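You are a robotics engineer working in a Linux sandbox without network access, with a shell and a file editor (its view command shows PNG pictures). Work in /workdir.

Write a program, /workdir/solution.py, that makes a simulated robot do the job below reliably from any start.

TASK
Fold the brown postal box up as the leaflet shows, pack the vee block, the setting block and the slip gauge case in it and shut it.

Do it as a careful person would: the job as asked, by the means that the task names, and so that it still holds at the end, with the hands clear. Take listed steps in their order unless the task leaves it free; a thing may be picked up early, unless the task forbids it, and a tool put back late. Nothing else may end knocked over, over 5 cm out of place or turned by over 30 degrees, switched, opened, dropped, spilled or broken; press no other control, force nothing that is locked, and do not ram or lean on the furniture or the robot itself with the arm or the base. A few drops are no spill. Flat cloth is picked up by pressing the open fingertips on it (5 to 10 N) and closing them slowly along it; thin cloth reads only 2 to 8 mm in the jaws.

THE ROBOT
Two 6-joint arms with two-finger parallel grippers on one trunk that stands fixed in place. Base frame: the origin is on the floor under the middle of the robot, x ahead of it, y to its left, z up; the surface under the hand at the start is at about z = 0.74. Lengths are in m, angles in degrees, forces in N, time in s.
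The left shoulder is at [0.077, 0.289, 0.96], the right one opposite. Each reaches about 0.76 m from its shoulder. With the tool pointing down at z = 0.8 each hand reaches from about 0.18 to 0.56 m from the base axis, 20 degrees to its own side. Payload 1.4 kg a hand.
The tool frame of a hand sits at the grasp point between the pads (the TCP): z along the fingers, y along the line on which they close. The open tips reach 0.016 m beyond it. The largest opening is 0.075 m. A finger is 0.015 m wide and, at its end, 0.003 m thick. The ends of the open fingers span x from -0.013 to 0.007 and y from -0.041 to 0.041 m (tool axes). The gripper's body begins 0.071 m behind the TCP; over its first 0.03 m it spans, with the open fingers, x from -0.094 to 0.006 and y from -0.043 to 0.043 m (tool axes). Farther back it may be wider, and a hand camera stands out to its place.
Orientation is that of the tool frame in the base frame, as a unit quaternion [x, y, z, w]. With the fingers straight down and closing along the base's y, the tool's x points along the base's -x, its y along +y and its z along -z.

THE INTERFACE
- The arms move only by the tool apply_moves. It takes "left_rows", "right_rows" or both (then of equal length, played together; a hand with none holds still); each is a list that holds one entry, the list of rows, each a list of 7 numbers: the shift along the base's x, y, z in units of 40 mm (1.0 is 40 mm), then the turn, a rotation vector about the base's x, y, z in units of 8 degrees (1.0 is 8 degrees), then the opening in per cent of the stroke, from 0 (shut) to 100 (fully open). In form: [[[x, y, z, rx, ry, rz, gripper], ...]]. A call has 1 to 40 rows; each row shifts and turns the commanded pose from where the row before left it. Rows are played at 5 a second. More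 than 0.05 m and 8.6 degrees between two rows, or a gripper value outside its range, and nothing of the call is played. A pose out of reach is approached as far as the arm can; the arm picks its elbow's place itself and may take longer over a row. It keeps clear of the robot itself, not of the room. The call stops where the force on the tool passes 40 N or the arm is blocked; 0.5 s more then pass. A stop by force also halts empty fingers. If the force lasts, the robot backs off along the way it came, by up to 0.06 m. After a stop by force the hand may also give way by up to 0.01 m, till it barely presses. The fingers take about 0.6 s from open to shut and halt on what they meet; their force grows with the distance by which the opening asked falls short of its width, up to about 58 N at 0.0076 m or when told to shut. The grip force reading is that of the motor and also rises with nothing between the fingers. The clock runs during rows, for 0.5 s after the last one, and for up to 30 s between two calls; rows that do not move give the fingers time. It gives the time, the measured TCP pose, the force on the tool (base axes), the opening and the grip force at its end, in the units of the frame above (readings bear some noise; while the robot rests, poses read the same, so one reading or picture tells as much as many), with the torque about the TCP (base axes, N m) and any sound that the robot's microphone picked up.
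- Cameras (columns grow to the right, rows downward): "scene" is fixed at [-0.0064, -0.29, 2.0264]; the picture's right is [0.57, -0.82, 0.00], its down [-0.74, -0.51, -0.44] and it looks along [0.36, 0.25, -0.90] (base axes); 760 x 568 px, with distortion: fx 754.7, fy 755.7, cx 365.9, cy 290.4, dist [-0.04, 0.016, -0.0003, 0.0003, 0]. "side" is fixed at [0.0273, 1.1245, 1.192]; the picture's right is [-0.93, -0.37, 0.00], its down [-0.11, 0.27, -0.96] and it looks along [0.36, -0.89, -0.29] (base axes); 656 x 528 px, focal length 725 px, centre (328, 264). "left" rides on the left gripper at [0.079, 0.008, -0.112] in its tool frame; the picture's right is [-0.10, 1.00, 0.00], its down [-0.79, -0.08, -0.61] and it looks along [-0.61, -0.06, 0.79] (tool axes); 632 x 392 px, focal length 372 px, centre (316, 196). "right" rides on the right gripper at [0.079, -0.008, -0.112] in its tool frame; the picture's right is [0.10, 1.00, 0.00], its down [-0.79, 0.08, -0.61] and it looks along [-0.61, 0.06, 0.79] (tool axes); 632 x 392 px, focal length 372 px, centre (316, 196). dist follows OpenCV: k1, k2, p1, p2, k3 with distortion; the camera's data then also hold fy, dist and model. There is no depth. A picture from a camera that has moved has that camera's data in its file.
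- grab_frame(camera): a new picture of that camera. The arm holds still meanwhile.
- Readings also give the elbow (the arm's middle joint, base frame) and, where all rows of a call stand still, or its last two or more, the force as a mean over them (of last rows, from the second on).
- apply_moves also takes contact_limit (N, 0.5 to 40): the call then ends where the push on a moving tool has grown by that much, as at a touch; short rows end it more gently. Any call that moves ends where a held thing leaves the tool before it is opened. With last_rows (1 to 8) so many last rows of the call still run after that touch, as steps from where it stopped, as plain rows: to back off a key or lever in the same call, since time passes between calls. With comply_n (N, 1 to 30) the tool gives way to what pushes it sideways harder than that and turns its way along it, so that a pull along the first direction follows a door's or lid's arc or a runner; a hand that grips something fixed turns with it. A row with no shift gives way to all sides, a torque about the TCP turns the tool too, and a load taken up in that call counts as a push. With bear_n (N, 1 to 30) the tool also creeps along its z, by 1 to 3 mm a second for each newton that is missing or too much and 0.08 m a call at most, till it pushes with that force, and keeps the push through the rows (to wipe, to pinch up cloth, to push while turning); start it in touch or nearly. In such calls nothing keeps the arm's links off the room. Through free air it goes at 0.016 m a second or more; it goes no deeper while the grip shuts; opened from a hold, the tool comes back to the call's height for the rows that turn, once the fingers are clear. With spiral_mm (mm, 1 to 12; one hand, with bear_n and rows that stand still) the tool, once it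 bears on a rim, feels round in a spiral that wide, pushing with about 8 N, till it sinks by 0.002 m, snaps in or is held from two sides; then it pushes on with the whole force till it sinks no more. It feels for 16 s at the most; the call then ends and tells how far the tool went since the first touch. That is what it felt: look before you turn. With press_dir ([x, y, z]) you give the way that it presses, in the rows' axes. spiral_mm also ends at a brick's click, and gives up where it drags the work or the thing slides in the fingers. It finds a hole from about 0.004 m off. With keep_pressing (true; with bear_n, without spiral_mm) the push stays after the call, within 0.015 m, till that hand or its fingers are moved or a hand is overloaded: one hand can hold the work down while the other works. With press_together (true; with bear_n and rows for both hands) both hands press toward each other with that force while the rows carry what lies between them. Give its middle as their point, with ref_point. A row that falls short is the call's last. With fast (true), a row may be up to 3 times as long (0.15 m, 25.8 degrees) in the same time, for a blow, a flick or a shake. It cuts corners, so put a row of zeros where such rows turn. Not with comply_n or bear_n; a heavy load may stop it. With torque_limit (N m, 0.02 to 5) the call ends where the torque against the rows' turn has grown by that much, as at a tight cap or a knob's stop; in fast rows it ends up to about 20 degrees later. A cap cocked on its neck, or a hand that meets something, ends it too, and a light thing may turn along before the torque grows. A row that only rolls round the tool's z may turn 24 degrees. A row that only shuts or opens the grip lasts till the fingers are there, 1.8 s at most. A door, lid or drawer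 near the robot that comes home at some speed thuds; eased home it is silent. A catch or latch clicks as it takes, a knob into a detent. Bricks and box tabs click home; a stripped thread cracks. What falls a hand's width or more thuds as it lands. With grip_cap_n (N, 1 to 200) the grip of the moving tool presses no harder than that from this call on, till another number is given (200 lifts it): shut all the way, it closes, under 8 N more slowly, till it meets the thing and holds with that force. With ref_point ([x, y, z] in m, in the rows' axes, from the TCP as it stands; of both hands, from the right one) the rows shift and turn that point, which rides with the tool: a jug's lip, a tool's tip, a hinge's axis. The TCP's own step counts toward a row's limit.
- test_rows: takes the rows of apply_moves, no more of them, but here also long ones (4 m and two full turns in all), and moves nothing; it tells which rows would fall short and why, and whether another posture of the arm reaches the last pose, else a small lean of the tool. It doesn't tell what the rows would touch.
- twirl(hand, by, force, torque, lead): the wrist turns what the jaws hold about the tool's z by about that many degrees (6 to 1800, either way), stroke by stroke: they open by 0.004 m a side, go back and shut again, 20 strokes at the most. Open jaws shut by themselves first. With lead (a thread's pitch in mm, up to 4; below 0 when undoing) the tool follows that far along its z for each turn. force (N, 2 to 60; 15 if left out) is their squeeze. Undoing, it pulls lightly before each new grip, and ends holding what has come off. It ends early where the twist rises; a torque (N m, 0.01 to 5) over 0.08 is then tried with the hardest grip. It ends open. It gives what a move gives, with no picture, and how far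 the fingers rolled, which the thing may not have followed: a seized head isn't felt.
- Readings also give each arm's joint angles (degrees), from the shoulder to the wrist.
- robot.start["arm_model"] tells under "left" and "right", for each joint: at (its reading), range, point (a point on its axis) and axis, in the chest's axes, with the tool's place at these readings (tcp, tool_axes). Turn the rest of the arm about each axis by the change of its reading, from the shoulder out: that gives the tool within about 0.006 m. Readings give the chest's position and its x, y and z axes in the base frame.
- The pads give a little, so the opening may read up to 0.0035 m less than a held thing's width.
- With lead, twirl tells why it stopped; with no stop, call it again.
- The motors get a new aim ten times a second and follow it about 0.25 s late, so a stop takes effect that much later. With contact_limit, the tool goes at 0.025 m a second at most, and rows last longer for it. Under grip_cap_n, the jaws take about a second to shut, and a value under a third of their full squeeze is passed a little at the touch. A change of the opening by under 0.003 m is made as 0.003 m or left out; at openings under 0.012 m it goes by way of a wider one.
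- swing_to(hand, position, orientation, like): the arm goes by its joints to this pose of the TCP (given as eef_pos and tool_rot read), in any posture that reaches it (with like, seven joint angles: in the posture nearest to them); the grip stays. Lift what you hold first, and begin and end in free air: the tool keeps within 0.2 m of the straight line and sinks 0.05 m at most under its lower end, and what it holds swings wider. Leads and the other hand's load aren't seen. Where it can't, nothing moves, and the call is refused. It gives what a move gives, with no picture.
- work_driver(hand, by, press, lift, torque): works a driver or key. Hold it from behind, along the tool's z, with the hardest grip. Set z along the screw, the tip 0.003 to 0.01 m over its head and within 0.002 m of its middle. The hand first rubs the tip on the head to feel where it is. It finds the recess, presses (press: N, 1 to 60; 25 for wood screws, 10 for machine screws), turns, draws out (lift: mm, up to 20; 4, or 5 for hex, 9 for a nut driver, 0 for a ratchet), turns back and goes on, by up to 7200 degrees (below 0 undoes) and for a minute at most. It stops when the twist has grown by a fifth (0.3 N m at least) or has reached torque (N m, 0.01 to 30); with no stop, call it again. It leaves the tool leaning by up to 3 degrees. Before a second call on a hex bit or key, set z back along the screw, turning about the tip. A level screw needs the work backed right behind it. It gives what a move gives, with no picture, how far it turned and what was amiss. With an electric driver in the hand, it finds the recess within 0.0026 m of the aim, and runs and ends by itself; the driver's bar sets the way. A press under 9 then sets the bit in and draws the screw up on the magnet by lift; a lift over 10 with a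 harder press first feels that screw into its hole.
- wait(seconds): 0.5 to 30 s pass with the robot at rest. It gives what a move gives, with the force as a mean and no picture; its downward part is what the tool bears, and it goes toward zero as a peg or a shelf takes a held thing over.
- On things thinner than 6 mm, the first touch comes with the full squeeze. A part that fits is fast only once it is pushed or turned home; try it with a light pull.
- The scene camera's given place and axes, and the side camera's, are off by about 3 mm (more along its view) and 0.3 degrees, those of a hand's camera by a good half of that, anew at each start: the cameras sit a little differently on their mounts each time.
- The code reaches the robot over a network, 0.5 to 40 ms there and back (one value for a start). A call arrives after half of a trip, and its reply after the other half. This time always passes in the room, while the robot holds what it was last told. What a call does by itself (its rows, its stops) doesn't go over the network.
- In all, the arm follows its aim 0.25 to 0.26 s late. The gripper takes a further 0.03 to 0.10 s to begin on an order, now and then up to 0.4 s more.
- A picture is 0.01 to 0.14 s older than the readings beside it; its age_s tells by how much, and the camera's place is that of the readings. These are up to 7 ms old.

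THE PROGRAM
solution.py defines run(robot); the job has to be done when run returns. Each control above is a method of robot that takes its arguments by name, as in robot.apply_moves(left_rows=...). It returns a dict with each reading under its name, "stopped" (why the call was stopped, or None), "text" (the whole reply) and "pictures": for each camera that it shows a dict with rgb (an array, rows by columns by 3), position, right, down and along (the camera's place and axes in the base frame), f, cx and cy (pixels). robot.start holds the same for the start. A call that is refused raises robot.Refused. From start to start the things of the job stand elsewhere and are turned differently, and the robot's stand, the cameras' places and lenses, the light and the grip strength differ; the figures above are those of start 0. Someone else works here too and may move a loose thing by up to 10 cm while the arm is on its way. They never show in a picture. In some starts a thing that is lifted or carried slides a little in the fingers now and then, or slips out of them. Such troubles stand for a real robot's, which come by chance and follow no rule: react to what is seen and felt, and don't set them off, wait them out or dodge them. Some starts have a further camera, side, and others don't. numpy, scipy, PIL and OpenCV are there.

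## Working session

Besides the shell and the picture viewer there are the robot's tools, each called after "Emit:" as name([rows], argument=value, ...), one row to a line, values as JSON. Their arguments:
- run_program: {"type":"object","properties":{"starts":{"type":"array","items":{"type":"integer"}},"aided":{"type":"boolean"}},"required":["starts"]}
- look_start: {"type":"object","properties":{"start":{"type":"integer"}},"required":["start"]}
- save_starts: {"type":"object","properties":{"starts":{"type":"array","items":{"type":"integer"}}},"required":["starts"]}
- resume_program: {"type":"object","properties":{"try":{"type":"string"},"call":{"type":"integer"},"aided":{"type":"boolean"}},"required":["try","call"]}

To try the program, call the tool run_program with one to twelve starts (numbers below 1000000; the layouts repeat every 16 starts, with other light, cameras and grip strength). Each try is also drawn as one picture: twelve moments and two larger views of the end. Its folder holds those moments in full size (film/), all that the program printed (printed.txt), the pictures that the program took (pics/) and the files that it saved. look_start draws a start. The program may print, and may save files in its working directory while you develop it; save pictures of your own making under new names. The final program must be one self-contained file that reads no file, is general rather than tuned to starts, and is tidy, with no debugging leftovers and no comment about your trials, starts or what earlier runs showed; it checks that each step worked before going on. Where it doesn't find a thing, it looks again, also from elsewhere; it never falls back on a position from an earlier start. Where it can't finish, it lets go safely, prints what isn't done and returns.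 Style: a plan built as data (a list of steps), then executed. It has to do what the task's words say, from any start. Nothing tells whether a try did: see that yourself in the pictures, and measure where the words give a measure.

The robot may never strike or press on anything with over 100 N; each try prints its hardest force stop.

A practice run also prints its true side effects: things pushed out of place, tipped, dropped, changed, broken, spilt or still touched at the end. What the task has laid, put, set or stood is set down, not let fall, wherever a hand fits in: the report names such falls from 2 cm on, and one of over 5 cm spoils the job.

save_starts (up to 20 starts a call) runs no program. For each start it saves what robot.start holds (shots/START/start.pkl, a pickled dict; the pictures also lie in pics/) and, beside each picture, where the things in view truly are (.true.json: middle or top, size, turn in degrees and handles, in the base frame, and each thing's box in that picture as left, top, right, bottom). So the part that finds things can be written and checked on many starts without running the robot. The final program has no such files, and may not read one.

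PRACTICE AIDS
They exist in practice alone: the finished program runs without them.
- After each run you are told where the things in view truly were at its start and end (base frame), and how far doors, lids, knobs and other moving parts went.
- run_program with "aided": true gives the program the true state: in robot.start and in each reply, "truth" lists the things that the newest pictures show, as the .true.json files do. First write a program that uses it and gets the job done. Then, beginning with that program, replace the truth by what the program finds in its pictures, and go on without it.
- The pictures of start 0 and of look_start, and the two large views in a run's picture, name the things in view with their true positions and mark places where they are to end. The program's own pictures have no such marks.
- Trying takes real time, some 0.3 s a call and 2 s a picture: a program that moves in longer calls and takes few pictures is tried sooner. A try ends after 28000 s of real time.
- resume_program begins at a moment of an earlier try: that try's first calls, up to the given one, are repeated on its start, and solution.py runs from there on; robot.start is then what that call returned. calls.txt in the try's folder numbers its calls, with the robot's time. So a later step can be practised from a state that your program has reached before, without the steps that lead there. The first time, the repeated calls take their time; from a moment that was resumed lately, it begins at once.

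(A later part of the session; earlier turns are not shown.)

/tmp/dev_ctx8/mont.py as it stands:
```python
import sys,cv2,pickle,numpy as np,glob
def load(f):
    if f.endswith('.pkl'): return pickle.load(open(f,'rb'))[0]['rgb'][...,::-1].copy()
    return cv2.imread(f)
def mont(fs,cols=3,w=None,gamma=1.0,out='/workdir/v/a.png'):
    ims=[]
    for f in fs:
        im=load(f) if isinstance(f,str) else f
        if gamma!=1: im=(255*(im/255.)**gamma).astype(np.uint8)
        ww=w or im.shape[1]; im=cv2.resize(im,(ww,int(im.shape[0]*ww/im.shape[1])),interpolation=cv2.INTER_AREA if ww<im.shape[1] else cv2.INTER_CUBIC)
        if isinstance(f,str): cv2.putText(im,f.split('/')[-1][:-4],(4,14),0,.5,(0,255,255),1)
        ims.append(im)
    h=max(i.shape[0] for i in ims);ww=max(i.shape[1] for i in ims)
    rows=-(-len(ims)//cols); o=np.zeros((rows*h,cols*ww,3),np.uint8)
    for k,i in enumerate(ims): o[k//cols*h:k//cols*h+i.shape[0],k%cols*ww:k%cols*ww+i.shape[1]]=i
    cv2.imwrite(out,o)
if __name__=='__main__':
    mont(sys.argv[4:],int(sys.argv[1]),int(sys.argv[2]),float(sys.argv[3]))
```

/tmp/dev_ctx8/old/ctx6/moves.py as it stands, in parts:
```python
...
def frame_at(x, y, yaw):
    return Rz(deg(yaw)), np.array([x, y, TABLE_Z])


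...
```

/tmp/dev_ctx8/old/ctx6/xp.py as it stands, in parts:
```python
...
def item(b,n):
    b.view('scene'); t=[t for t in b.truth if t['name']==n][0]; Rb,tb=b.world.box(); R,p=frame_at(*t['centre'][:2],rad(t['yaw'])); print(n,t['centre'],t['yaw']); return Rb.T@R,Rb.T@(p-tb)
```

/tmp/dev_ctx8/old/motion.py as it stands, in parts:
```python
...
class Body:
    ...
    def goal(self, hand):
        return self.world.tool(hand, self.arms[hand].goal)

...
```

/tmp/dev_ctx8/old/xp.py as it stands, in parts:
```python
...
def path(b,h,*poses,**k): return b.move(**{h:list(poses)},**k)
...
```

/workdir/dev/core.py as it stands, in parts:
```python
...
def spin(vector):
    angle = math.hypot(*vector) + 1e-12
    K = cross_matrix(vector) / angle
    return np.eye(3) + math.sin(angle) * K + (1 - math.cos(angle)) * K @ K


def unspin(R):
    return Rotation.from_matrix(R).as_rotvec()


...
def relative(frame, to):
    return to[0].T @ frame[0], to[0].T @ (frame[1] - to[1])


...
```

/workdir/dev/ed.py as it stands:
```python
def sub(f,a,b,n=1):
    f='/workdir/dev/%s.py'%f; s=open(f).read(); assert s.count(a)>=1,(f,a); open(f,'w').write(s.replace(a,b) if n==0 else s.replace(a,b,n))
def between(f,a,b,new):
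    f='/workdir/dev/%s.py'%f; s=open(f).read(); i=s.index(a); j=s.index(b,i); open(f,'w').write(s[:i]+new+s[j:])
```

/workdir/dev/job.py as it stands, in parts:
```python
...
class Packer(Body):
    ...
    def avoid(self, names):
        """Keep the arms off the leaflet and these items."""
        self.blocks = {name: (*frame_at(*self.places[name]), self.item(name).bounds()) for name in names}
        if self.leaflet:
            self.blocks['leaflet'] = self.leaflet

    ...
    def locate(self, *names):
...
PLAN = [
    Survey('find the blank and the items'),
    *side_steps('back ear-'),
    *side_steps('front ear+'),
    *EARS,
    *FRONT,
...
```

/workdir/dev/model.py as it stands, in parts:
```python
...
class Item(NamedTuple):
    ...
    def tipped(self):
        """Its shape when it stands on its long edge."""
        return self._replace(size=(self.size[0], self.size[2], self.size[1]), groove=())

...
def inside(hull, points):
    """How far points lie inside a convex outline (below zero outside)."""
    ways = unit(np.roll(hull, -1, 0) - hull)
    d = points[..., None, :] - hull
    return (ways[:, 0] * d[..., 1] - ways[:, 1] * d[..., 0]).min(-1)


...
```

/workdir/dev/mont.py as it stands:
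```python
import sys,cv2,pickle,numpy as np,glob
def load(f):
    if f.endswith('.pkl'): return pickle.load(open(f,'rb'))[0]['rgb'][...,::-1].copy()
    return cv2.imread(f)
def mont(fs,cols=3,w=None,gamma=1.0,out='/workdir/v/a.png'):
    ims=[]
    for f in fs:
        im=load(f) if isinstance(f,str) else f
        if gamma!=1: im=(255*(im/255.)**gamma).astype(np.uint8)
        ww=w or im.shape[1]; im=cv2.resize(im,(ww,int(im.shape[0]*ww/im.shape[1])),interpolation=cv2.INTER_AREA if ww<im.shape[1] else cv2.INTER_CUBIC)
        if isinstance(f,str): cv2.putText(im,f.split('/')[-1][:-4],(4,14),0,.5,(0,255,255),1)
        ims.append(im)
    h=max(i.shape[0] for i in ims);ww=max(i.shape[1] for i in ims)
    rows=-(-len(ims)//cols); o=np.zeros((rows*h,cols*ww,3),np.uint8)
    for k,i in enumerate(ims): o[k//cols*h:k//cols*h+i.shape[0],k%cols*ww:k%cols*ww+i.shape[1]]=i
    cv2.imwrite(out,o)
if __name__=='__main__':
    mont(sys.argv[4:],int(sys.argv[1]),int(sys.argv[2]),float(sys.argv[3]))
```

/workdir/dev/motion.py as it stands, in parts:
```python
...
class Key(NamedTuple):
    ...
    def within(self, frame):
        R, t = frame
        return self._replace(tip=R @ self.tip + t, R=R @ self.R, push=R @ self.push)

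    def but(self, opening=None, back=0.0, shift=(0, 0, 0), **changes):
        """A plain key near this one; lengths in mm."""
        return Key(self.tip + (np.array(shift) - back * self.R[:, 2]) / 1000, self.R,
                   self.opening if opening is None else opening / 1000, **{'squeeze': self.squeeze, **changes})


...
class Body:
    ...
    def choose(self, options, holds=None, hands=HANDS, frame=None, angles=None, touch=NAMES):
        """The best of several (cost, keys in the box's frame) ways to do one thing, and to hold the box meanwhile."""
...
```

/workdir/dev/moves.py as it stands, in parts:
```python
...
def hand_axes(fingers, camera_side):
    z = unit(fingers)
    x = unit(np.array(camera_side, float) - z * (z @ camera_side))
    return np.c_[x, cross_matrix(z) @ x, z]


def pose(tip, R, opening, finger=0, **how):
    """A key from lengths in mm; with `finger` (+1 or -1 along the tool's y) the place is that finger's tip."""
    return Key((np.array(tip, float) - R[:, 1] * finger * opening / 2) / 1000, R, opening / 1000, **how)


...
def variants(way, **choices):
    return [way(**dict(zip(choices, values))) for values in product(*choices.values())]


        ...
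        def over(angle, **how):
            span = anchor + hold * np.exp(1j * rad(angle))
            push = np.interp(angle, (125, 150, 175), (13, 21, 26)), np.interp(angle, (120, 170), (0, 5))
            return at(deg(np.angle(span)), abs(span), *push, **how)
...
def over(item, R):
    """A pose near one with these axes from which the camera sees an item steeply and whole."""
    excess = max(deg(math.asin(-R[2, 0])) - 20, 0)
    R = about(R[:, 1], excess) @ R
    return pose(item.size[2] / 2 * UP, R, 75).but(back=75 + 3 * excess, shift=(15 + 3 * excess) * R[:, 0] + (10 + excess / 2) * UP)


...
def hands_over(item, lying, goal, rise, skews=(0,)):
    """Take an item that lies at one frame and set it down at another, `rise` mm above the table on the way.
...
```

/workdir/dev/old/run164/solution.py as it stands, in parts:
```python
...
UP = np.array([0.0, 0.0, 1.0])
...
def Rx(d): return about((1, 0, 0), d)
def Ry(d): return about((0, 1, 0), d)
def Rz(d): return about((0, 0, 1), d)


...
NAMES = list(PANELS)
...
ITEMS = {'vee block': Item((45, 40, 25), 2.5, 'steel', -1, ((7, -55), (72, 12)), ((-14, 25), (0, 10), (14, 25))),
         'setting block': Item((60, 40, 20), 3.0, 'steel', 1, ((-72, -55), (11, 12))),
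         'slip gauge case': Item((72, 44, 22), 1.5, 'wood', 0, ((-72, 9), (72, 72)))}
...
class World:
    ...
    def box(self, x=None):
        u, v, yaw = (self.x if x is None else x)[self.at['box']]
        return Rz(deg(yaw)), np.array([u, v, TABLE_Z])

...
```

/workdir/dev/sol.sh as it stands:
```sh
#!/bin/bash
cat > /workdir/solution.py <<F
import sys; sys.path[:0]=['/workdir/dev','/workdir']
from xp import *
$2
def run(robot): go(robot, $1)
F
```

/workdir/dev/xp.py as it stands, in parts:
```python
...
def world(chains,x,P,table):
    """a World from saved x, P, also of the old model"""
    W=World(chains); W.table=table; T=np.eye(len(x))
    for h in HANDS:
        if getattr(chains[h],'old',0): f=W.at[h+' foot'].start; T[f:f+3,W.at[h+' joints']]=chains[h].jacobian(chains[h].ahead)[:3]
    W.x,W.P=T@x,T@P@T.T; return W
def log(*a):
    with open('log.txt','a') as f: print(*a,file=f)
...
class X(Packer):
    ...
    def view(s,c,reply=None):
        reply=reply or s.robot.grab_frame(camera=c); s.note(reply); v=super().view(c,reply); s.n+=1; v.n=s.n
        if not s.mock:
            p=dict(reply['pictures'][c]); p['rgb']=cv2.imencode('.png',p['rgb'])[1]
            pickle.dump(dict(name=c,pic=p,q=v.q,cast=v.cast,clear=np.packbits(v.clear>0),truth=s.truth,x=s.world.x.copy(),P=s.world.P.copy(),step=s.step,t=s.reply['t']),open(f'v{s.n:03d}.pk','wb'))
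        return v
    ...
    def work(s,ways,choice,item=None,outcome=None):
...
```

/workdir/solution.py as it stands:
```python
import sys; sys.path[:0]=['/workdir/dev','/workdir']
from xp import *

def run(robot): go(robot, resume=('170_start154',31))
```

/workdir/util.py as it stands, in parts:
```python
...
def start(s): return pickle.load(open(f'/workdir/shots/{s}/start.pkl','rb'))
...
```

Emit:
resume_program(try="170_start154", call=496, aided=true)

```text
start 154: the program ran to its end; ended at 1253 s after 74 calls; force stops 0; side effects: none; picture: runs/171_start154/film.png
truly, at the start (base frame, m): brown postal box middle [0.454, 0.24, 0.741], turned -18.0 degrees; vee block middle [0.722, 0.026, 0.752], turned 140.0 degrees; brown postal box inside top [0.455, 0.242, 0.743], turned -18.0 degrees; setting block middle [0.466, -0.09, 0.75], turned 66.0 degrees; slip gauge case middle [0.558, 0.012, 0.751], turned 5.0 degrees; brown postal box left front ear middle [0.33, 0.184, 0.741], turned to 0.0 degrees (shut 90.0, open 0.0); brown postal box left side middle [0.358, 0.271, 0.741], turned to 0.0 degrees (shut 90.0, open 0.0); brown postal box front wall middle [0.426, 0.154, 0.741], turned to -0.0 degrees (shut 90.0, open 0.0); brown postal box left back ear middle [0.386, 0.357, 0.741], turned to 0.0 degrees (shut 90.0, open 0.0); brown postal box wall top middle [0.419, 0.133, 0.741], turned to 0.0 degrees (shut 90.0, open 0.0); brown postal box inner wall middle [0.412, 0.112, 0.741], turned to 0.0 degrees (shut 90.0, open 0.0); brown postal box back wall middle [0.482, 0.327, 0.741], turned to -0.0 degrees (shut 90.0, open 0.0); brown postal box left lid wing middle [0.423, 0.438, 0.741], turned to 0.0 degrees (shut 90.0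, open 0.0); brown postal box right front ear middle [0.521, 0.122, 0.741], turned to 0.0 degrees (shut 90.0, open 0.0); brown postal box right side middle [0.55, 0.209, 0.741], turned to 0.0 degrees (shut 90.0, open 0.0); brown postal box lid middle [0.508, 0.408, 0.741], turned to 0.0 degrees (shut 90.0, open 0.0)
truly, at the end (base frame, m): brown postal box middle [0.461, 0.07, 0.741], turned -13.0 degrees; vee block middle [0.494, 0.041, 0.755], turned 167.0 degrees; brown postal box inside top [0.461, 0.071, 0.743], turned -13.0 degrees; setting block middle [0.424, 0.048, 0.753], turned -13.0 degrees; slip gauge case middle [0.478, 0.104, 0.754], turned -12.0 degrees; brown postal box left back ear middle [0.419, 0.15, 0.76], turned to 89.3 degrees (shut 90.0, open 0.0); brown postal box back wall middle [0.477, 0.141, 0.761], turned to 86.7 degrees (shut 90.0, open 0.0); brown postal box left lid wing middle [0.388, 0.091, 0.765], turned to 93.4 degrees (shut 90.0, open 0.0); brown postal box left side middle [0.382, 0.088, 0.761], turned to 91.3 degrees (shut 90.0, open 0.0); brown postal box wall top middle [0.446, 0.003, 0.779], turned to 89.9 degrees (shut 90.0, open 0.0); brown postal box left front ear middle [0.39, 0.016, 0.76], turned to 89.5 degrees (shut 90.0, open 0.0); brown postal box lid middle [0.463, 0.077, 0.779], turned to 93.8 degrees (shut 90.0, open 0.0); brown postal box front wall middle [0.445, 0.0, 0.761], turned to 89.2 degrees (shut 90.0, open 0.0); brown postal box inner wall middle [0.447, 0.007, 0.761], turned to 89.1 degrees (shut 90.0, open 0.0); brown postal box lid flap middle [0.448, 0.011, 0.764], turned to 85.4 degrees (shut 90.0, open 0.0); brown postal box right back ear middle [0.534, 0.123, 0.76], turned to 89.3 degrees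 (shut 90.0, open 0.0)
truly, parts that move: brown postal box left front ear turns from 90 (shut) to 0 (open) degrees: 0 at the start, -35.2 to 91.8 on the way, 89.5 at the end; brown postal box left side turns from 90 (shut) to 0 (open) degrees: 0 at the start, -0.9 to 149.1 on the way, 91.3 at the end; brown postal box front wall turns from 90 (shut) to 0 (open) degrees: -0 at the start, -0.1 to 90.7 on the way, 89.2 at the end; brown postal box left back ear turns from 90 (shut) to 0 (open) degrees: 0 at the start, -29.8 to 90.1 on the way, 89.3 at the end; brown postal box wall top turns from 90 (shut) to 0 (open) degrees: 0 at the start, 0 to 97.9 on the way, 89.9 at the end; brown postal box inner wall turns from 90 (shut) to 0 (open) degrees: 0 at the start, 0 to 112.4 on the way, 89.1 at the end; brown postal box back wall turns from 90 (shut) to 0 (open) degrees: -0 at the start, -0.1 to 90.7 on the way, 86.7 at the end; brown postal box left lid wing turns from 90 (shut) to 0 (open) degrees: 0 at the start, 0 to 144.6 on the way, 93.4 at the end
left: []
```

```bash
cd /workdir && cut -c1-150 runs/171_start154/log.txt | head -50
```

```text
31 pack the setting block  t=1131.3 call=496 real=0
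  Pack.do.ways right setting block room 16 merit 114 #16 (463,70,-13)
  TEXT stopped in row 6 (right hand): the held thing left the tool; the commanded pose is now the measured one
    STOP r rows 8  (121,-221,51) -> (86,-169,60) cmd (87,-163,64) F0 (1,0,-7) F (1,-1,-0) q (25,43,81,32,99,30) g0
pack the setting block: stopped in row 6 (right hand): the held thing left the tool; the commanded pose is now the measured one
    => i177 box(0,0,-0) peak 8
31 pack the setting block  t=1158.0 call=518 real=22
  Pack.do.ways right setting block room 15 merit 111 #16 (463,70,-13)
    sight v181 corr (-3,0,2)
    => i182 box(0,-1,0) peak 12
    lies at (-34,-29,7) v185
32 pack the slip gauge case  t=1187.4 call=537 real=65
  Pack.do.ways right slip gauge case room 13 merit 107 #59 (464,69,-13)
    => i188 box(0,0,-0) peak 10
    lies at (10,39,2) v191
33 shut the lid  t=1220.3 call=557 real=102
  Fold.do.ways left room 19 merit 111 #9 (464,69,-13)
    sight v192 corr (3,0,-0)
  TEXT stopped in row 26 (left hand): the held thing left the tool; the commanded pose is now the measured one
  TEXT stopped in row 3 (left hand): the held thing left the tool; the commanded pose is now the measured one
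    => i193 box(-2,2,0) be-=89 be+=89 bk=87 lid=94 fl=85 peak 7 | err fl+5
LEFT [] t=1253 real=188
```

```bash
cd /workdir && cat > dev/tipx.py <<'E'
"""probe: stand items on edge"""
from xp import *
import moves
def stands(item,lying,goal,tilt):
    def way(camera,lean,turn):
        R=Ry(camera*lean)@hand_axes(-UP,(camera,0,0)); low=pose((5*R[0,2],0,item.size[2]-9),R,0,squeeze=50)
        end=(goal[0]@Rz(turn),goal[1]); swing=unspin(end[0]@lying[0].T); W=item.size[1]
        def high(share,place,**how): return low.but(shift=50*UP,push=item.weight*UP,**how).within((spin(share*swing)@lying[0],place*[1,1,0]))
        L=Rx(-tilt),-(item.size[2]*np.eye(3)+W*Rx(-tilt))[:,1]/2000; t=low.within(L)
        return .15*abs(lean-5),[*[k.within(lying) for k in (over(item,R),low.but(W+14,shift=28*UP,note='settle'),low.but(W+14),low.but(pause=4))],high(0,lying[1]),high(.5,(lying[1]+end[1])/2),high(1,end[1]),
            *[k.within(end) for k in (t.but(shift=25*UP,push=item.weight*UP,note='trim'),t.but(shift=UP,pace=.4,pause=2),t.but(W+12,shift=5*UP,pause=3),t.but(W+12,shift=5*UP,back=25,pace=.3),t.but(W+12,shift=90*UP,back=40))]]
    return variants(way,camera=(-1,1),lean=range(-25,46,10),turn=range(0,360,30))
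class Stand(NamedTuple):
    what:str; name:str; goal:tuple; tilt:float=70
    leaves:dict={}; relies:tuple=(); tries:int=1; vital:bool=False
    def done(s,p): return False
    def do(s,p):
        p.locate(s.name); p.avoid(set(p.places)-{s.name}); loc=lambda q:relative(frame_at(*q),p.world.box())
        def ways(): return stands(ITEMS[s.name],loc(p.places[s.name]),loc((*s.goal,0)),s.tilt)
        p.work(ways,p.choose(ways(),touch=NAMES),s.name); p.places[s.name]=np.r_[s.goal,0,0]+[.03,0,0,0]; p.shapes[s.name]=[ITEMS[s.name],ITEMS[s.name].tipped()]
        p.view('scene'); p.view('right'); log('   STOOD',p.T[s.name]['centre'],p.T[s.name]['yaw'])
def plan(*L): return PLAN[:31]+[Stand('stand the '+a[0],*a) for a in L]+PLAN[30:]
E
dev/sol.sh "resume=('170_start154',31),plan=tipx.plan(('slip gauge case',(.50,-.30)),('vee block',(.42,-.14)),('setting block',(.56,-.16)))" "import tipx"
```

```text
(no output)
```

Emit:
resume_program(try="170_start154", call=496, aided=true)

```text
start 154: the program ran to its end; ended at 1505 s after 280 calls; force stops 0; side effects: post vee on the floor; picture: runs/172_start154/film.png
truly, at the start (base frame, m): brown postal box middle [0.454, 0.24, 0.741], turned -18.0 degrees; vee block middle [0.722, 0.026, 0.752], turned 140.0 degrees; brown postal box inside top [0.455, 0.242, 0.743], turned -18.0 degrees; setting block middle [0.466, -0.09, 0.75], turned 66.0 degrees; slip gauge case middle [0.558, 0.012, 0.751], turned 5.0 degrees; brown postal box left front ear middle [0.33, 0.184, 0.741], turned to 0.0 degrees (shut 90.0, open 0.0); brown postal box left side middle [0.358, 0.271, 0.741], turned to 0.0 degrees (shut 90.0, open 0.0); brown postal box front wall middle [0.426, 0.154, 0.741], turned to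 -0.0 degrees (shut 90.0, open 0.0); brown postal box left back ear middle [0.386, 0.357, 0.741], turned to 0.0 degrees (shut 90.0, open 0.0); brown postal box wall top middle [0.419, 0.133, 0.741], turned to 0.0 degrees (shut 90.0, open 0.0); brown postal box inner wall middle [0.412, 0.112, 0.741], turned to 0.0 degrees (shut 90.0, open 0.0); brown postal box back wall middle [0.482, 0.327, 0.741], turned to -0.0 degrees (shut 90.0, open 0.0); brown postal box left lid wing middle [0.423, 0.438, 0.741], turned to 0.0 degrees (shut 90.0, open 0.0); brown postal box right front ear middle [0.521, 0.122, 0.741], turned to 0.0 degrees (shut 90.0, open 0.0); brown postal box right side middle [0.55, 0.209, 0.741], turned to 0.0 degrees (shut 90.0, open 0.0); brown postal box lid middle [0.508, 0.408, 0.741], turned to 0.0 degrees (shut 90.0, open 0.0)
truly, at the end (base frame, m): brown postal box middle [0.461, 0.07, 0.741], turned -13.0 degrees; vee block middle [0.426, -0.052, 0.02], turned -136.0 degrees; brown postal box inside top [0.462, 0.072, 0.743], turned -13.0 degrees; setting block middle [0.58, -0.188, 0.75], turned 32.0 degrees; slip gauge case middle [0.627, -0.124, 0.751], turned 15.0 degrees; brown postal box left lid wing middle [0.422, 0.236, 0.813], turned to 93.9 degrees (shut 90.0, open 0.0); brown postal box lid flap middle [0.51, 0.278, 0.852], turned to 57.6 degrees (shut 90.0, open 0.0); brown postal box lid middle [0.497, 0.225, 0.8], turned to 0.7 degrees (shut 90.0, open 0.0); brown postal box left back ear middle [0.419, 0.151, 0.76], turned to 86.3 degrees (shut 90.0, open 0.0); brown postal box right lid wing middle [0.571, 0.201, 0.813], turned to 89.9 degrees (shut 90.0, open 0.0); brown postal box back wall middle [0.481, 0.155, 0.752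], turned to 33.4 degrees (shut 90.0, open 0.0); brown postal box left side middle [0.382, 0.089, 0.761], turned to 91.3 degrees (shut 90.0, open 0.0); brown postal box wall top middle [0.446, 0.003, 0.78], turned to 89.9 degrees (shut 90.0, open 0.0); brown postal box front wall middle [0.445, 0.0, 0.761], turned to 89.2 degrees (shut 90.0, open 0.0); brown postal box inner wall middle [0.447, 0.007, 0.761], turned to 89.0 degrees (shut 90.0, open 0.0); brown postal box right back ear middle [0.535, 0.125, 0.76], turned to 85.6 degrees (shut 90.0, open 0.0)
truly, parts that move: brown postal box left front ear turns from 90 (shut) to 0 (open) degrees: 0 at the start, 0 to 89.5 on the way, 89.5 at the end; brown postal box left side turns from 90 (shut) to 0 (open) degrees: 0 at the start, 0 to 91.3 on the way, 91.3 at the end; brown postal box front wall turns from 90 (shut) to 0 (open) degrees: -0 at the start, -0 to 89.2 on the way, 89.2 at the end; brown postal box left back ear turns from 90 (shut) to 0 (open) degrees: 0 at the start, 0 to 86.3 on the way, 86.3 at the end; brown postal box wall top turns from 90 (shut) to 0 (open) degrees: 0 at the start, 0 to 89.9 on the way, 89.9 at the end; brown postal box inner wall turns from 90 (shut) to 0 (open) degrees: 0 at the start, 0 to 89 on the way, 89 at the end; brown postal box back wall turns from 90 (shut) to 0 (open) degrees: -0 at the start, -0 to 33.4 on the way, 33.4 at the end; brown postal box left lid wing turns from 90 (shut) to 0 (open) degrees: 0 at the start, 0 to 93.9 on the way, 93.9 at the end
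left: ['pack the vee block']
```

```bash
cd /workdir && cut -c1-130 runs/172_start154/log.txt | grep -v "=> i\|TEXT" | head -70
```

```text
31 stand the slip gauge case  t=1131.3 call=496 real=0
  Stand.do.ways right slip gauge case room -1 merit -1 #161 (463,70,-13)
stand the slip gauge case: the hands have no room
31 stand the vee block  t=1135.1 call=504 real=6
    lies at (38,-20,88) v179
  Stand.do.ways right vee block room 2 merit 99 #61 (463,70,-13)
    lies at (38,-14,90) v180
    sight v180 corr (2,6,2)
   STOOD [0.426, -0.052, 0.02] -136.0
31 stand the setting block  t=1167.9 call=520 real=33
  Stand.do.ways right setting block room 1 merit 98 #61 (463,70,-13)
   STOOD [0.58, -0.188, 0.75] 32.0
30 pack the vee block  t=1194.0 call=534 real=57
pack the vee block: the vee block is not in sight
30 pack the vee block  t=1218.8 call=554 real=77
pack the vee block: the vee block is not in sight
30 pack the vee block  t=1244.2 call=574 real=99
pack the vee block: the vee block is not in sight
30 pack the vee block  t=1271.4 call=595 real=120
pack the vee block: the vee block is not in sight
30 pack the vee block  t=1297.7 call=615 real=142
pack the vee block: the vee block is not in sight
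30 pack the vee block  t=1322.4 call=635 real=163
pack the vee block: the vee block is not in sight
30 pack the vee block  t=1348.2 call=655 real=186
pack the vee block: the vee block is not in sight
30 pack the vee block  t=1373.9 call=675 real=207
pack the vee block: the vee block is not in sight
30 pack the vee block  t=1399.5 call=695 real=227
pack the vee block: the vee block is not in sight
30 pack the vee block  t=1425.4 call=715 real=247
pack the vee block: the vee block is not in sight
30 pack the vee block  t=1451.2 call=735 real=267
pack the vee block: the vee block is not in sight
30 pack the vee block  t=1477.6 call=755 real=287
pack the vee block: the vee block is not in sight
LEFT ['pack the vee block'] t=1504 real=307
```

```bash
cd /workdir && python3 - <<'E'
import sys; sys.path.insert(0,'dev')
from xp import *
d=pickle.load(open('runs/170_start154/state_31.pk','rb')); T=d['world'].table
print([(p,round(float(inside(T,np.array(p))),3)) for p in ((.42,-.14),(.45,-.1),(.56,-.16),(.5,-.3),(.6,-.27),(.52,-.1),(.6,-.05))])
E
python3 dev/mont.py 3 520 0.8 $(ls runs/172_start154/pics/*_right.png | sed -n '2p;4p;7p')
```

```text
[((0.42, -0.14), 0.02), ((0.45, -0.1), 0.069), ((0.56, -0.16), 0.11), ((0.5, -0.3), -0.028), ((0.6, -0.27), -0.001), ((0.52, -0.1), 0.121), ((0.6, -0.05), 0.214)]
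```

View /workdir/v/a.png

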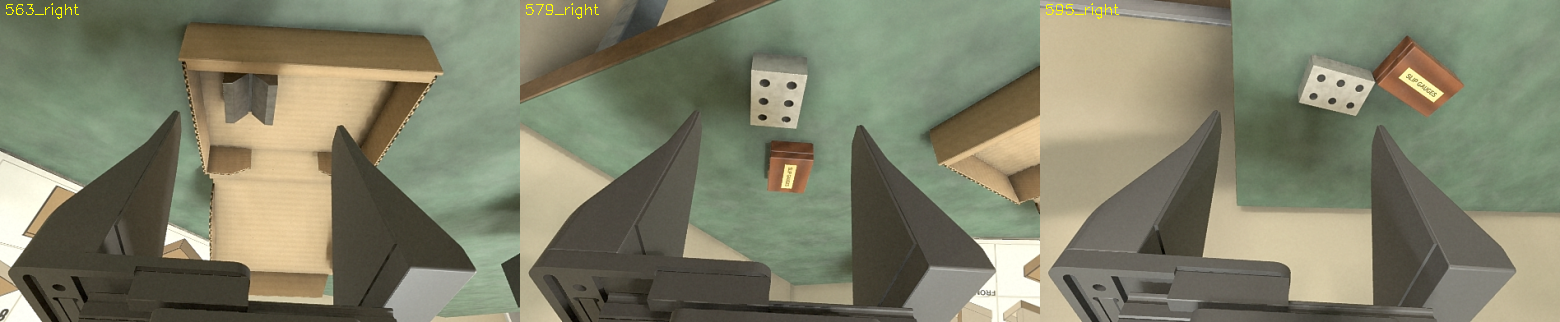

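```bash
cd /workdir/dev && python3 - <<'E'
from ed import *
between('tipx',"def stands(","class Stand",'''def stands(item,lying,goal,tilt):
    def way(camera,order,turn):
        a,b=(-30,45)[::order]; L,W,H=item.size; start=(lying[0]@Rz(90),lying[1]); end=(goal[0]@Rz(turn),goal[1]); swing=unspin(end[0]@start[0].T); w=min(L+12,75)
        def at(lean,z):
            R=Ry(camera*lean)@hand_axes(-UP,(camera,0,0)); return pose(z*UP+5*R[:,2],R,0,squeeze=50)
        low,t=at(a,H/2+2),at(b,W/2+4); up=dict(shift=55*UP,push=item.weight*UP)
        slant=low._replace(R=Rx(14)@low.R); pre=[slant.but(w,shift=(0,-7,32)),slant.but(w,shift=(0,-7,12),note='settle'),slant.but(w,shift=(0,5,12),pace=.3),low.but(w,shift=(0,5,0),pace=.3)] if L>70 else [low.but(w)]
        return 0,[*[k.within(start) for k in (over(item,low.R),low.but(w,shift=32*UP,note='settle'),*pre,low.but(pause=4),low.but(**up))],
            at(8,W/2).but(**up).within((spin(swing/2)@start[0],(start[1]+end[1])/2)),
            *[k.within(end) for k in (t.but(**up,note='trim'),t.but(pace=.5,pause=2),t.but(w,pause=3),t.but(w,shift=90*UP))]]
    return variants(way,camera=(-1,1),order=(-1,1),turn=range(0,360,30))
class Carry(NamedTuple):
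    what:str; name:str; goal:tuple
    leaves:dict={}; relies:tuple=(); tries:int=3; vital:bool=False
    def done(s,p): return math.dist(p.places[s.name][:2],s.goal[:2])<.02
    def do(s,p):
        p.locate(s.name); p.avoid(set(p.places)-{s.name}); loc=lambda q:relative(frame_at(*q),p.world.box())
        def ways(): return hands_over(ITEMS[s.name],loc(p.places[s.name]),loc(s.goal),48)
        p.work(ways,p.choose(ways(),touch=NAMES),s.name); p.places[s.name]=np.r_[s.goal,0]
''')
sub('tipx',"+[.03,0,0,0]","+[.012,0,0,0]")
sub('tipx',"[Stand('stand the '+a[0],*a) for a in L]","[(Stand if len(a[1])==2 else Carry)('%d '%i+a[0],*a) for i,a in enumerate(L)]")
E
cd ..; dev/sol.sh "resume=('170_start154',31),tries=0,plan=[s._replace(tries=min(s.tries,6)) for s in tipx.plan(('setting block',(.45,-.105,2.0)),('setting block',(.45,-.105)),('slip gauge case',(.53,-.19,1.8)),('slip gauge case',(.53,-.19)),('vee block',(.55,-.1,.4)),('vee block',(.55,-.1)))]" "import tipx"
```

```text
(no output)
```

Emit:
resume_program(try="170_start154", call=496, aided=true)

```text
start 154: the program ran to its end; ended at 1388 s after 161 calls; force stops 0; side effects: none; picture: runs/173_start154/film.png
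truly, at the start (base frame, m): brown postal box middle [0.454, 0.24, 0.741], turned -18.0 degrees; vee block middle [0.722, 0.026, 0.752], turned 140.0 degrees; brown postal box inside top [0.455, 0.242, 0.743], turned -18.0 degrees; setting block middle [0.466, -0.09, 0.75], turned 66.0 degrees; slip gauge case middle [0.558, 0.012, 0.751], turned 5.0 degrees; brown postal box left front ear middle [0.33, 0.184, 0.741], turned to 0.0 degrees (shut 90.0, open 0.0); brown postal box left side middle [0.358, 0.271, 0.741], turned to 0.0 degrees (shut 90.0, open 0.0); brown postal box front wall middle [0.426, 0.154, 0.741], turned to -0.0 degrees (shut 90.0, open 0.0); brown postal box left back ear middle [0.386, 0.357, 0.741], turned to 0.0 degrees (shut 90.0, open 0.0); brown postal box wall top middle [0.419, 0.133, 0.741], turned to 0.0 degrees (shut 90.0, open 0.0); brown postal box inner wall middle [0.412, 0.112, 0.741], turned to 0.0 degrees (shut 90.0, open 0.0); brown postal box back wall middle [0.482, 0.327, 0.741], turned to -0.0 degrees (shut 90.0, open 0.0); brown postal box left lid wing middle [0.423, 0.438, 0.741], turned to 0.0 degrees (shut 90.0, open 0.0); brown postal box right front ear middle [0.521, 0.122, 0.741], turned to 0.0 degrees (shut 90.0, open 0.0); brown postal box right side middle [0.55, 0.209, 0.741], turned to 0.0 degrees (shut 90.0, open 0.0); brown postal box lid middle [0.508, 0.408, 0.741], turned to 0.0 degrees (shut 90.0, open 0.0)
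truly, at the end (base frame, m): brown postal box middle [0.461, 0.069, 0.741], turned -13.0 degrees; vee block middle [0.493, 0.032, 0.755], turned 77.0 degrees; brown postal box inside top [0.461, 0.07, 0.743], turned -13.0 degrees; setting block middle [0.426, 0.046, 0.753], turned -13.0 degrees; slip gauge case middle [0.478, 0.104, 0.754], turned -11.0 degrees; brown postal box left back ear middle [0.419, 0.149, 0.76], turned to 89.4 degrees (shut 90.0, open 0.0); brown postal box back wall middle [0.477, 0.139, 0.761], turned to 87.6 degrees (shut 90.0, open 0.0); brown postal box left lid wing middle [0.388, 0.091, 0.762], turned to 92.6 degrees (shut 90.0, open 0.0); brown postal box left side middle [0.382, 0.087, 0.761], turned to 91.3 degrees (shut 90.0, open 0.0); brown postal box wall top middle [0.446, 0.002, 0.779], turned to 89.9 degrees (shut 90.0, open 0.0); brown postal box front wall middle [0.445, -0.001, 0.761], turned to 89.2 degrees (shut 90.0, open 0.0); brown postal box lid middle [0.462, 0.075, 0.776], turned to 95.2 degrees (shut 90.0, open 0.0); brown postal box inner wall middle [0.446, 0.006, 0.761], turned to 89.1 degrees (shut 90.0, open 0.0); brown postal box lid flap middle [0.447, 0.01, 0.758], turned to 84.4 degrees (shut 90.0, open 0.0)
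truly, parts that move: brown postal box left front ear turns from 90 (shut) to 0 (open) degrees: 0 at the start, 0 to 0 on the way, 0 at the end; brown postal box left side turns from 90 (shut) to 0 (open) degrees: 0 at the start, 0 to 91.3 on the way, 91.3 at the end; brown postal box front wall turns from 90 (shut) to 0 (open) degrees: -0 at the start, -0 to 89.2 on the way, 89.2 at the end; brown postal box left back ear turns from 90 (shut) to 0 (open) degrees: 0 at the start, 0 to 90.1 on the way, 89.4 at the end; brown postal box wall top turns from 90 (shut) to 0 (open) degrees: 0 at the start, 0 to 89.9 on the way, 89.9 at the end; brown postal box inner wall turns from 90 (shut) to 0 (open) degrees: 0 at the start, 0 to 89.1 on the way, 89.1 at the end; brown postal box back wall turns from 90 (shut) to 0 (open) degrees: -0 at the start, -0 to 90.7 on the way, 87.6 at the end; brown postal box left lid wing turns from 90 (shut) to 0 (open) degrees: 0 at the start, 0 to 93.9 on the way, 92.6 at the end
left: []
```

```bash
cd /workdir && cut -c1-130 runs/173_start154/log.txt | grep -v "=> i\|TEXT" | head -80
```

```text
31 0 setting block  t=1131.3 call=496 real=0
  Carry.do.ways right setting block room 23 merit 115 #45 (463,70,-13)
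    sight v176 corr (-3,0,-0)
31 1 setting block  t=1163.0 call=515 real=28
  Stand.do.ways right setting block room 15 merit 115 #28 (463,70,-13)
   STOOD [0.453, -0.112, 0.76] 30.0
31 2 slip gauge case  t=1189.8 call=528 real=46
  Carry.do.ways right slip gauge case room -9 merit -9 #18 (463,70,-13)
2 slip gauge case: the hands have no room
31 2 slip gauge case  t=1189.8 call=532 real=50
  Carry.do.ways right slip gauge case room -9 merit -9 #49 (463,69,-13)
2 slip gauge case: the hands have no room
31 2 slip gauge case  t=1189.8 call=536 real=55
  Carry.do.ways right slip gauge case room -9 merit -9 #49 (463,69,-13)
2 slip gauge case: the hands have no room
31 3 slip gauge case  t=1189.8 call=540 real=59
  Stand.do.ways right slip gauge case room -28 merit -28 #44 (464,69,-13)
3 slip gauge case: the hands have no room
31 4 vee block  t=1189.8 call=544 real=63
    lies at (38,-20,92) v197
  Carry.do.ways right vee block room 20 merit 113 #40 (464,69,-13)
    lies at (37,-16,90) v198
    sight v198 corr (0,4,-2)
31 5 vee block  t=1228.3 call=560 real=85
  Stand.do.ways right vee block room -6 merit -6 #44 (464,69,-13)
5 vee block: the hands have no room
30 pack the vee block  t=1228.3 call=564 real=90
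  Pack.do.ways right vee block room 14 merit 105 #44 (463,70,-13)
    lies at (39,-28,180) v208
31 pack the setting block  t=1261.8 call=585 real=121
  shifts.by_grip right setting block room 15 merit 113 #24 (463,69,-13)
    sight v210 corr (-4,2,7)
      (455,-110,30) -> (470,-115,26)
31 pack the setting block  t=1289.9 call=604 real=160
  Pack.do.ways right setting block room 17 merit 112 #16 (464,69,-13)
    lies at (-32,-31,2) v220
32 pack the slip gauge case  t=1319.0 call=623 real=194
  Pack.do.ways right slip gauge case room 14 merit 108 #59 (464,68,-13)
    lies at (10,41,-178) v226
33 shut the lid  t=1351.8 call=642 real=228
  Fold.do.ways left room 19 merit 111 #9 (463,69,-13)
    sight v227 corr (4,-2,-0)
LEFT [] t=1388 real=301
```

```bash
cd /workdir && dev/sol.sh "resume=('170_start154',31),tries=0,plan=[s._replace(tries=min(s.tries,6)) for s in PLAN[:32]+T('slip gauge case',1)+T('vee block',2)+T('vee block',3)]" "import tipx
def T(n,i): return [tipx.Carry('carry%d '%i+n,n,(.45,-.105,2.0)),tipx.Stand('stand%d '%i+n,n,(.45,-.105),90*(i==3)),Pack('pack%d '%i+n,n)]"; sed -i 's/start=(lying\[0\]@Rz(90),lying\[1\])/start=(lying[0]@Rz(90+tilt),lying[1])/' dev/tipx.py
```

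```text
(no output)
```

Emit:
resume_program(try="170_start154", call=496, aided=true)

```text
start 154: the program ran to its end; ended at 1452 s after 210 calls; force stops 0; side effects: none; picture: runs/174_start154/film.png
truly, at the start (base frame, m): brown postal box middle [0.454, 0.24, 0.741], turned -18.0 degrees; vee block middle [0.722, 0.026, 0.752], turned 140.0 degrees; brown postal box inside top [0.455, 0.242, 0.743], turned -18.0 degrees; setting block middle [0.466, -0.09, 0.75], turned 66.0 degrees; slip gauge case middle [0.558, 0.012, 0.751], turned 5.0 degrees; brown postal box left front ear middle [0.33, 0.184, 0.741], turned to 0.0 degrees (shut 90.0, open 0.0); brown postal box left side middle [0.358, 0.271, 0.741], turned to 0.0 degrees (shut 90.0, open 0.0); brown postal box front wall middle [0.426, 0.154, 0.741], turned to -0.0 degrees (shut 90.0, open 0.0); brown postal box left back ear middle [0.386, 0.357, 0.741], turned to 0.0 degrees (shut 90.0, open 0.0); brown postal box wall top middle [0.419, 0.133, 0.741], turned to 0.0 degrees (shut 90.0, open 0.0); brown postal box inner wall middle [0.412, 0.112, 0.741], turned to 0.0 degrees (shut 90.0, open 0.0); brown postal box back wall middle [0.482, 0.327, 0.741], turned to -0.0 degrees (shut 90.0, open 0.0); brown postal box left lid wing middle [0.423, 0.438, 0.741], turned to 0.0 degrees (shut 90.0, open 0.0); brown postal box right front ear middle [0.521, 0.122, 0.741], turned to 0.0 degrees (shut 90.0, open 0.0); brown postal box right side middle [0.55, 0.209, 0.741], turned to 0.0 degrees (shut 90.0, open 0.0); brown postal box lid middle [0.508, 0.408, 0.741], turned to 0.0 degrees (shut 90.0, open 0.0)
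truly, at the end (base frame, m): brown postal box middle [0.461, 0.07, 0.741], turned -13.0 degrees; vee block middle [0.494, 0.035, 0.755], turned -101.0 degrees; brown postal box inside top [0.461, 0.072, 0.743], turned -13.0 degrees; setting block middle [0.422, 0.047, 0.753], turned -13.0 degrees; slip gauge case middle [0.48, 0.104, 0.754], turned -12.0 degrees; brown postal box left lid wing middle [0.421, 0.236, 0.812], turned to 93.9 degrees (shut 90.0, open 0.0); brown postal box lid flap middle [0.509, 0.278, 0.851], turned to 57.6 degrees (shut 90.0, open 0.0); brown postal box lid middle [0.496, 0.225, 0.799], turned to 0.5 degrees (shut 90.0, open 0.0); brown postal box left back ear middle [0.419, 0.151, 0.76], turned to 86.3 degrees (shut 90.0, open 0.0); brown postal box right lid wing middle [0.57, 0.202, 0.812], turned to 89.9 degrees (shut 90.0, open 0.0); brown postal box back wall middle [0.48, 0.155, 0.752], turned to 33.3 degrees (shut 90.0, open 0.0); brown postal box left side middle [0.382, 0.088, 0.761], turned to 91.3 degrees (shut 90.0, open 0.0); brown postal box wall top middle [0.446, 0.003, 0.779], turned to 89.9 degrees (shut 90.0, open 0.0); brown postal box front wall middle [0.445, 0.0, 0.761], turned to 89.2 degrees (shut 90.0, open 0.0); brown postal box inner wall middle [0.447, 0.007, 0.761], turned to 89.1 degrees (shut 90.0, open 0.0); brown postal box right back ear middle [0.535, 0.125, 0.76], turned to 85.6 degrees (shut 90.0, open 0.0)
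truly, parts that move: brown postal box left front ear turns from 90 (shut) to 0 (open) degrees: 0 at the start, 0 to 0 on the way, 0 at the end; brown postal box left side turns from 90 (shut) to 0 (open) degrees: 0 at the start, 0 to 91.3 on the way, 91.3 at the end; brown postal box front wall turns from 90 (shut) to 0 (open) degrees: -0 at the start, -0 to 89.2 on the way, 89.2 at the end; brown postal box left back ear turns from 90 (shut) to 0 (open) degrees: 0 at the start, 0 to 86.3 on the way, 86.3 at the end; brown postal box wall top turns from 90 (shut) to 0 (open) degrees: 0 at the start, 0 to 89.9 on the way, 89.9 at the end; brown postal box inner wall turns from 90 (shut) to 0 (open) degrees: 0 at the start, 0 to 89.1 on the way, 89.1 at the end; brown postal box back wall turns from 90 (shut) to 0 (open) degrees: -0 at the start, -0 to 33.3 on the way, 33.3 at the end; brown postal box left lid wing turns from 90 (shut) to 0 (open) degrees: 0 at the start, 0 to 93.9 on the way, 93.9 at the end
left: []
```

```bash
cd /workdir && cut -c1-130 runs/174_start154/log.txt | grep -v "=> i\|TEXT" | sed 's/ real=.*//; s/merit.*//' | head -90
```

```text
31 pack the setting block  t=1131.3 call=496
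  Pack.do.ways right setting block room 16 
    lies at (-33,-30,-175) v180
31 carry1 slip gauge case  t=1162.2 call=518
  Carry.do.ways right slip gauge case room -7 
carry1 slip gauge case: the hands have no room
31 carry1 slip gauge case  t=1162.2 call=522
  Carry.do.ways right slip gauge case room -7 
carry1 slip gauge case: the hands have no room
31 carry1 slip gauge case  t=1162.2 call=526
  Carry.do.ways right slip gauge case room -7 
carry1 slip gauge case: the hands have no room
31 stand1 slip gauge case  t=1162.2 call=530
  Stand.do.ways right slip gauge case room -19 
stand1 slip gauge case: the hands have no room
31 pack1 slip gauge case  t=1162.2 call=534
  Pack.do.ways right slip gauge case room 14 
    lies at (12,39,-1) v202
31 carry2 vee block  t=1205.0 call=554
    lies at (38,-20,92) v203
  Carry.do.ways left vee block room 18 
    lies at (37,-22,89) v204
    sight v204 corr (-2,-2,-3)
31 stand2 vee block  t=1239.8 call=573
  Stand.do.ways right vee block room 16 
   STOOD [0.456, -0.114, 0.76] 122.0
31 pack2 vee block  t=1266.9 call=586
  shifts.by_grip right vee block room 16 
    sight v210 corr (-3,-1,4)
      (457,-114,32) -> (474,-113,206)
31 pack2 vee block  t=1293.1 call=606
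  Pack.do.ways right vee block room 14 
    lies at (41,-25,-178) v220
31 carry3 vee block  t=1324.2 call=627
    lies at (41,-25,-178) v221
  Carry.do.ways left vee block room 18 
carry3 vee block: the vee block is gone from its place
31 carry3 vee block  t=1336.2 call=635
    lies at (39,-26,-178) v226
  Carry.do.ways left vee block room 18 
carry3 vee block: the vee block is gone from its place
31 carry3 vee block  t=1347.5 call=643
    lies at (41,-26,-178) v231
  Carry.do.ways left vee block room 18 
carry3 vee block: the vee block is gone from its place
31 stand3 vee block  t=1358.7 call=651
    lies at (41,-26,180) v236
  Stand.do.ways right vee block room 7 
    lies at (39,-26,-179) v237
   STOOD [0.446, -0.109, 0.762] -120.0
31 pack3 vee block  t=1391.4 call=665
  shifts.by_grip right vee block room 16 
    sight v241 corr (-2,1,4)
      (448,-108,61) -> (470,-114,-60)
31 pack3 vee block  t=1418.0 call=684
  Pack.do.ways right vee block room 14 
    sight v247 corr (-4,-1,-1)
    lies at (37,-25,2) v251
LEFT [] t=1451
```

```bash
cd /workdir && dev/sol.sh "resume=('170_start154',31),tries=0,plan=[s._replace(tries=min(s.tries,6)) for s in PLAN[:32]+[tipx.Carry('c slip gauge case','slip gauge case',(.51,-.16,.3))]+T('slip gauge case',1)]" "import tipx
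def T(n,i): return [tipx.Carry('carry%d '%i+n,n,(.45,-.105,2.0)),tipx.Stand('stand%d '%i+n,n,(.45,-.105),90*(i==3)),Pack('pack%d '%i+n,n)]"
```

```text
(no output)
```

Emit:
resume_program(try="170_start154", call=496, aided=true)

```text
start 154: the program ran to its end; ended at 1312 s after 112 calls; force stops 0; side effects: none; picture: runs/175_start154/film.png
truly, at the start (base frame, m): brown postal box middle [0.454, 0.24, 0.741], turned -18.0 degrees; vee block middle [0.722, 0.026, 0.752], turned 140.0 degrees; brown postal box inside top [0.455, 0.242, 0.743], turned -18.0 degrees; setting block middle [0.466, -0.09, 0.75], turned 66.0 degrees; slip gauge case middle [0.558, 0.012, 0.751], turned 5.0 degrees; brown postal box left front ear middle [0.33, 0.184, 0.741], turned to 0.0 degrees (shut 90.0, open 0.0); brown postal box left side middle [0.358, 0.271, 0.741], turned to 0.0 degrees (shut 90.0, open 0.0); brown postal box front wall middle [0.426, 0.154, 0.741], turned to -0.0 degrees (shut 90.0, open 0.0); brown postal box left back ear middle [0.386, 0.357, 0.741], turned to 0.0 degrees (shut 90.0, open 0.0); brown postal box wall top middle [0.419, 0.133, 0.741], turned to 0.0 degrees (shut 90.0, open 0.0); brown postal box inner wall middle [0.412, 0.112, 0.741], turned to 0.0 degrees (shut 90.0, open 0.0); brown postal box back wall middle [0.482, 0.327, 0.741], turned to -0.0 degrees (shut 90.0, open 0.0); brown postal box left lid wing middle [0.423, 0.438, 0.741], turned to 0.0 degrees (shut 90.0, open 0.0); brown postal box right front ear middle [0.521, 0.122, 0.741], turned to 0.0 degrees (shut 90.0, open 0.0); brown postal box right side middle [0.55, 0.209, 0.741], turned to 0.0 degrees (shut 90.0, open 0.0); brown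 postal box lid middle [0.508, 0.408, 0.741], turned to 0.0 degrees (shut 90.0, open 0.0)
truly, at the end (base frame, m): brown postal box middle [0.461, 0.07, 0.741], turned -13.0 degrees; vee block middle [0.494, 0.041, 0.755], turned 167.0 degrees; brown postal box inside top [0.462, 0.072, 0.743], turned -13.0 degrees; setting block middle [0.423, 0.048, 0.753], turned -13.0 degrees; slip gauge case middle [0.476, 0.105, 0.754], turned -11.0 degrees; brown postal box left lid wing middle [0.422, 0.236, 0.812], turned to 93.9 degrees (shut 90.0, open 0.0); brown postal box lid flap middle [0.51, 0.278, 0.851], turned to 57.6 degrees (shut 90.0, open 0.0); brown postal box lid middle [0.497, 0.225, 0.799], turned to 0.5 degrees (shut 90.0, open 0.0); brown postal box left back ear middle [0.419, 0.151, 0.76], turned to 86.3 degrees (shut 90.0, open 0.0); brown postal box right lid wing middle [0.571, 0.202, 0.812], turned to 89.9 degrees (shut 90.0, open 0.0); brown postal box back wall middle [0.481, 0.155, 0.752], turned to 33.3 degrees (shut 90.0, open 0.0); brown postal box left side middle [0.382, 0.089, 0.761], turned to 91.3 degrees (shut 90.0, open 0.0); brown postal box wall top middle [0.446, 0.003, 0.779], turned to 89.9 degrees (shut 90.0, open 0.0); brown postal box front wall middle [0.445, 0.0, 0.761], turned to 89.2 degrees (shut 90.0, open 0.0); brown postal box inner wall middle [0.447, 0.007, 0.761], turned to 89.0 degrees (shut 90.0, open 0.0); brown postal box right back ear middle [0.535, 0.125, 0.76], turned to 85.6 degrees (shut 90.0, open 0.0)
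truly, parts that move: brown postal box left front ear turns from 90 (shut) to 0 (open) degrees: 0 at the start, 0 to 0 on the way, 0 at the end; brown postal box left side turns from 90 (shut) to 0 (open) degrees: 0 at the start, 0 to 91.3 on the way, 91.3 at the end; brown postal box front wall turns from 90 (shut) to 0 (open) degrees: -0 at the start, -0 to 89.2 on the way, 89.2 at the end; brown postal box left back ear turns from 90 (shut) to 0 (open) degrees: 0 at the start, 0 to 86.3 on the way, 86.3 at the end; brown postal box wall top turns from 90 (shut) to 0 (open) degrees: 0 at the start, 0 to 89.9 on the way, 89.9 at the end; brown postal box inner wall turns from 90 (shut) to 0 (open) degrees: 0 at the start, 0 to 89 on the way, 89 at the end; brown postal box back wall turns from 90 (shut) to 0 (open) degrees: -0 at the start, -0 to 33.3 on the way, 33.3 at the end; brown postal box left lid wing turns from 90 (shut) to 0 (open) degrees: 0 at the start, 0 to 93.9 on the way, 93.9 at the end
left: []
```

```bash
cd /workdir && cut -c1-130 runs/175_start154/log.txt | grep -v "=> i\|TEXT" | sed 's/ real=.*//; s/merit.*//' | head -60; cat > dev/vs.py <<'E'
"""vs.py RUNDIR:VIEW ... -> v/a.png"""
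import pickle,cv2,numpy as np,sys
ims=[]
for a in sys.argv[1:]:
    r,n=a.split(':'); d=pickle.load(open(f'/workdir/runs/{r}/v{int(n):03d}.pk','rb')); im=cv2.imdecode(d['pic']['rgb'],1)[...,::-1]
    im=cv2.resize((255*(im/255.)**.7).astype(np.uint8),(520,322)); cv2.putText(im,a+' '+d['name'],(4,14),0,.45,(0,255,255)); ims.append(im)
ims+=[0*ims[0]]*(-len(ims)%3)
cv2.imwrite('/workdir/v/a.png',np.vstack([np.hstack(ims[i:i+3]) for i in range(0,len(ims),3)]))
E
python3 dev/vs.py 174_start154:210 174_start154:222 174_start154:241
```

```text
31 pack the setting block  t=1131.3 call=496
  Pack.do.ways right setting block room 16 
    sight v176 corr (-3,1,0)
    lies at (-33,-28,-177) v180
31 c slip gauge case  t=1162.3 call=518
  Carry.do.ways right slip gauge case room 17 
    sight v182 corr (3,2,-2)
31 carry1 slip gauge case  t=1190.5 call=533
  Carry.do.ways right slip gauge case room 28 
31 stand1 slip gauge case  t=1218.3 call=548
  Stand.do.ways right slip gauge case room 15 
   STOOD [0.454, -0.108, 0.762] 29.0
31 pack1 slip gauge case  t=1250.5 call=565
  shifts.by_grip right slip gauge case room 36 
    sight v190 corr (-3,0,-0)
      (454,-107,209) -> (459,-94,25)
31 pack1 slip gauge case  t=1276.2 call=585
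  Pack.do.ways right slip gauge case room 13 
    lies at (7,40,0) v200
LEFT [] t=1311
```

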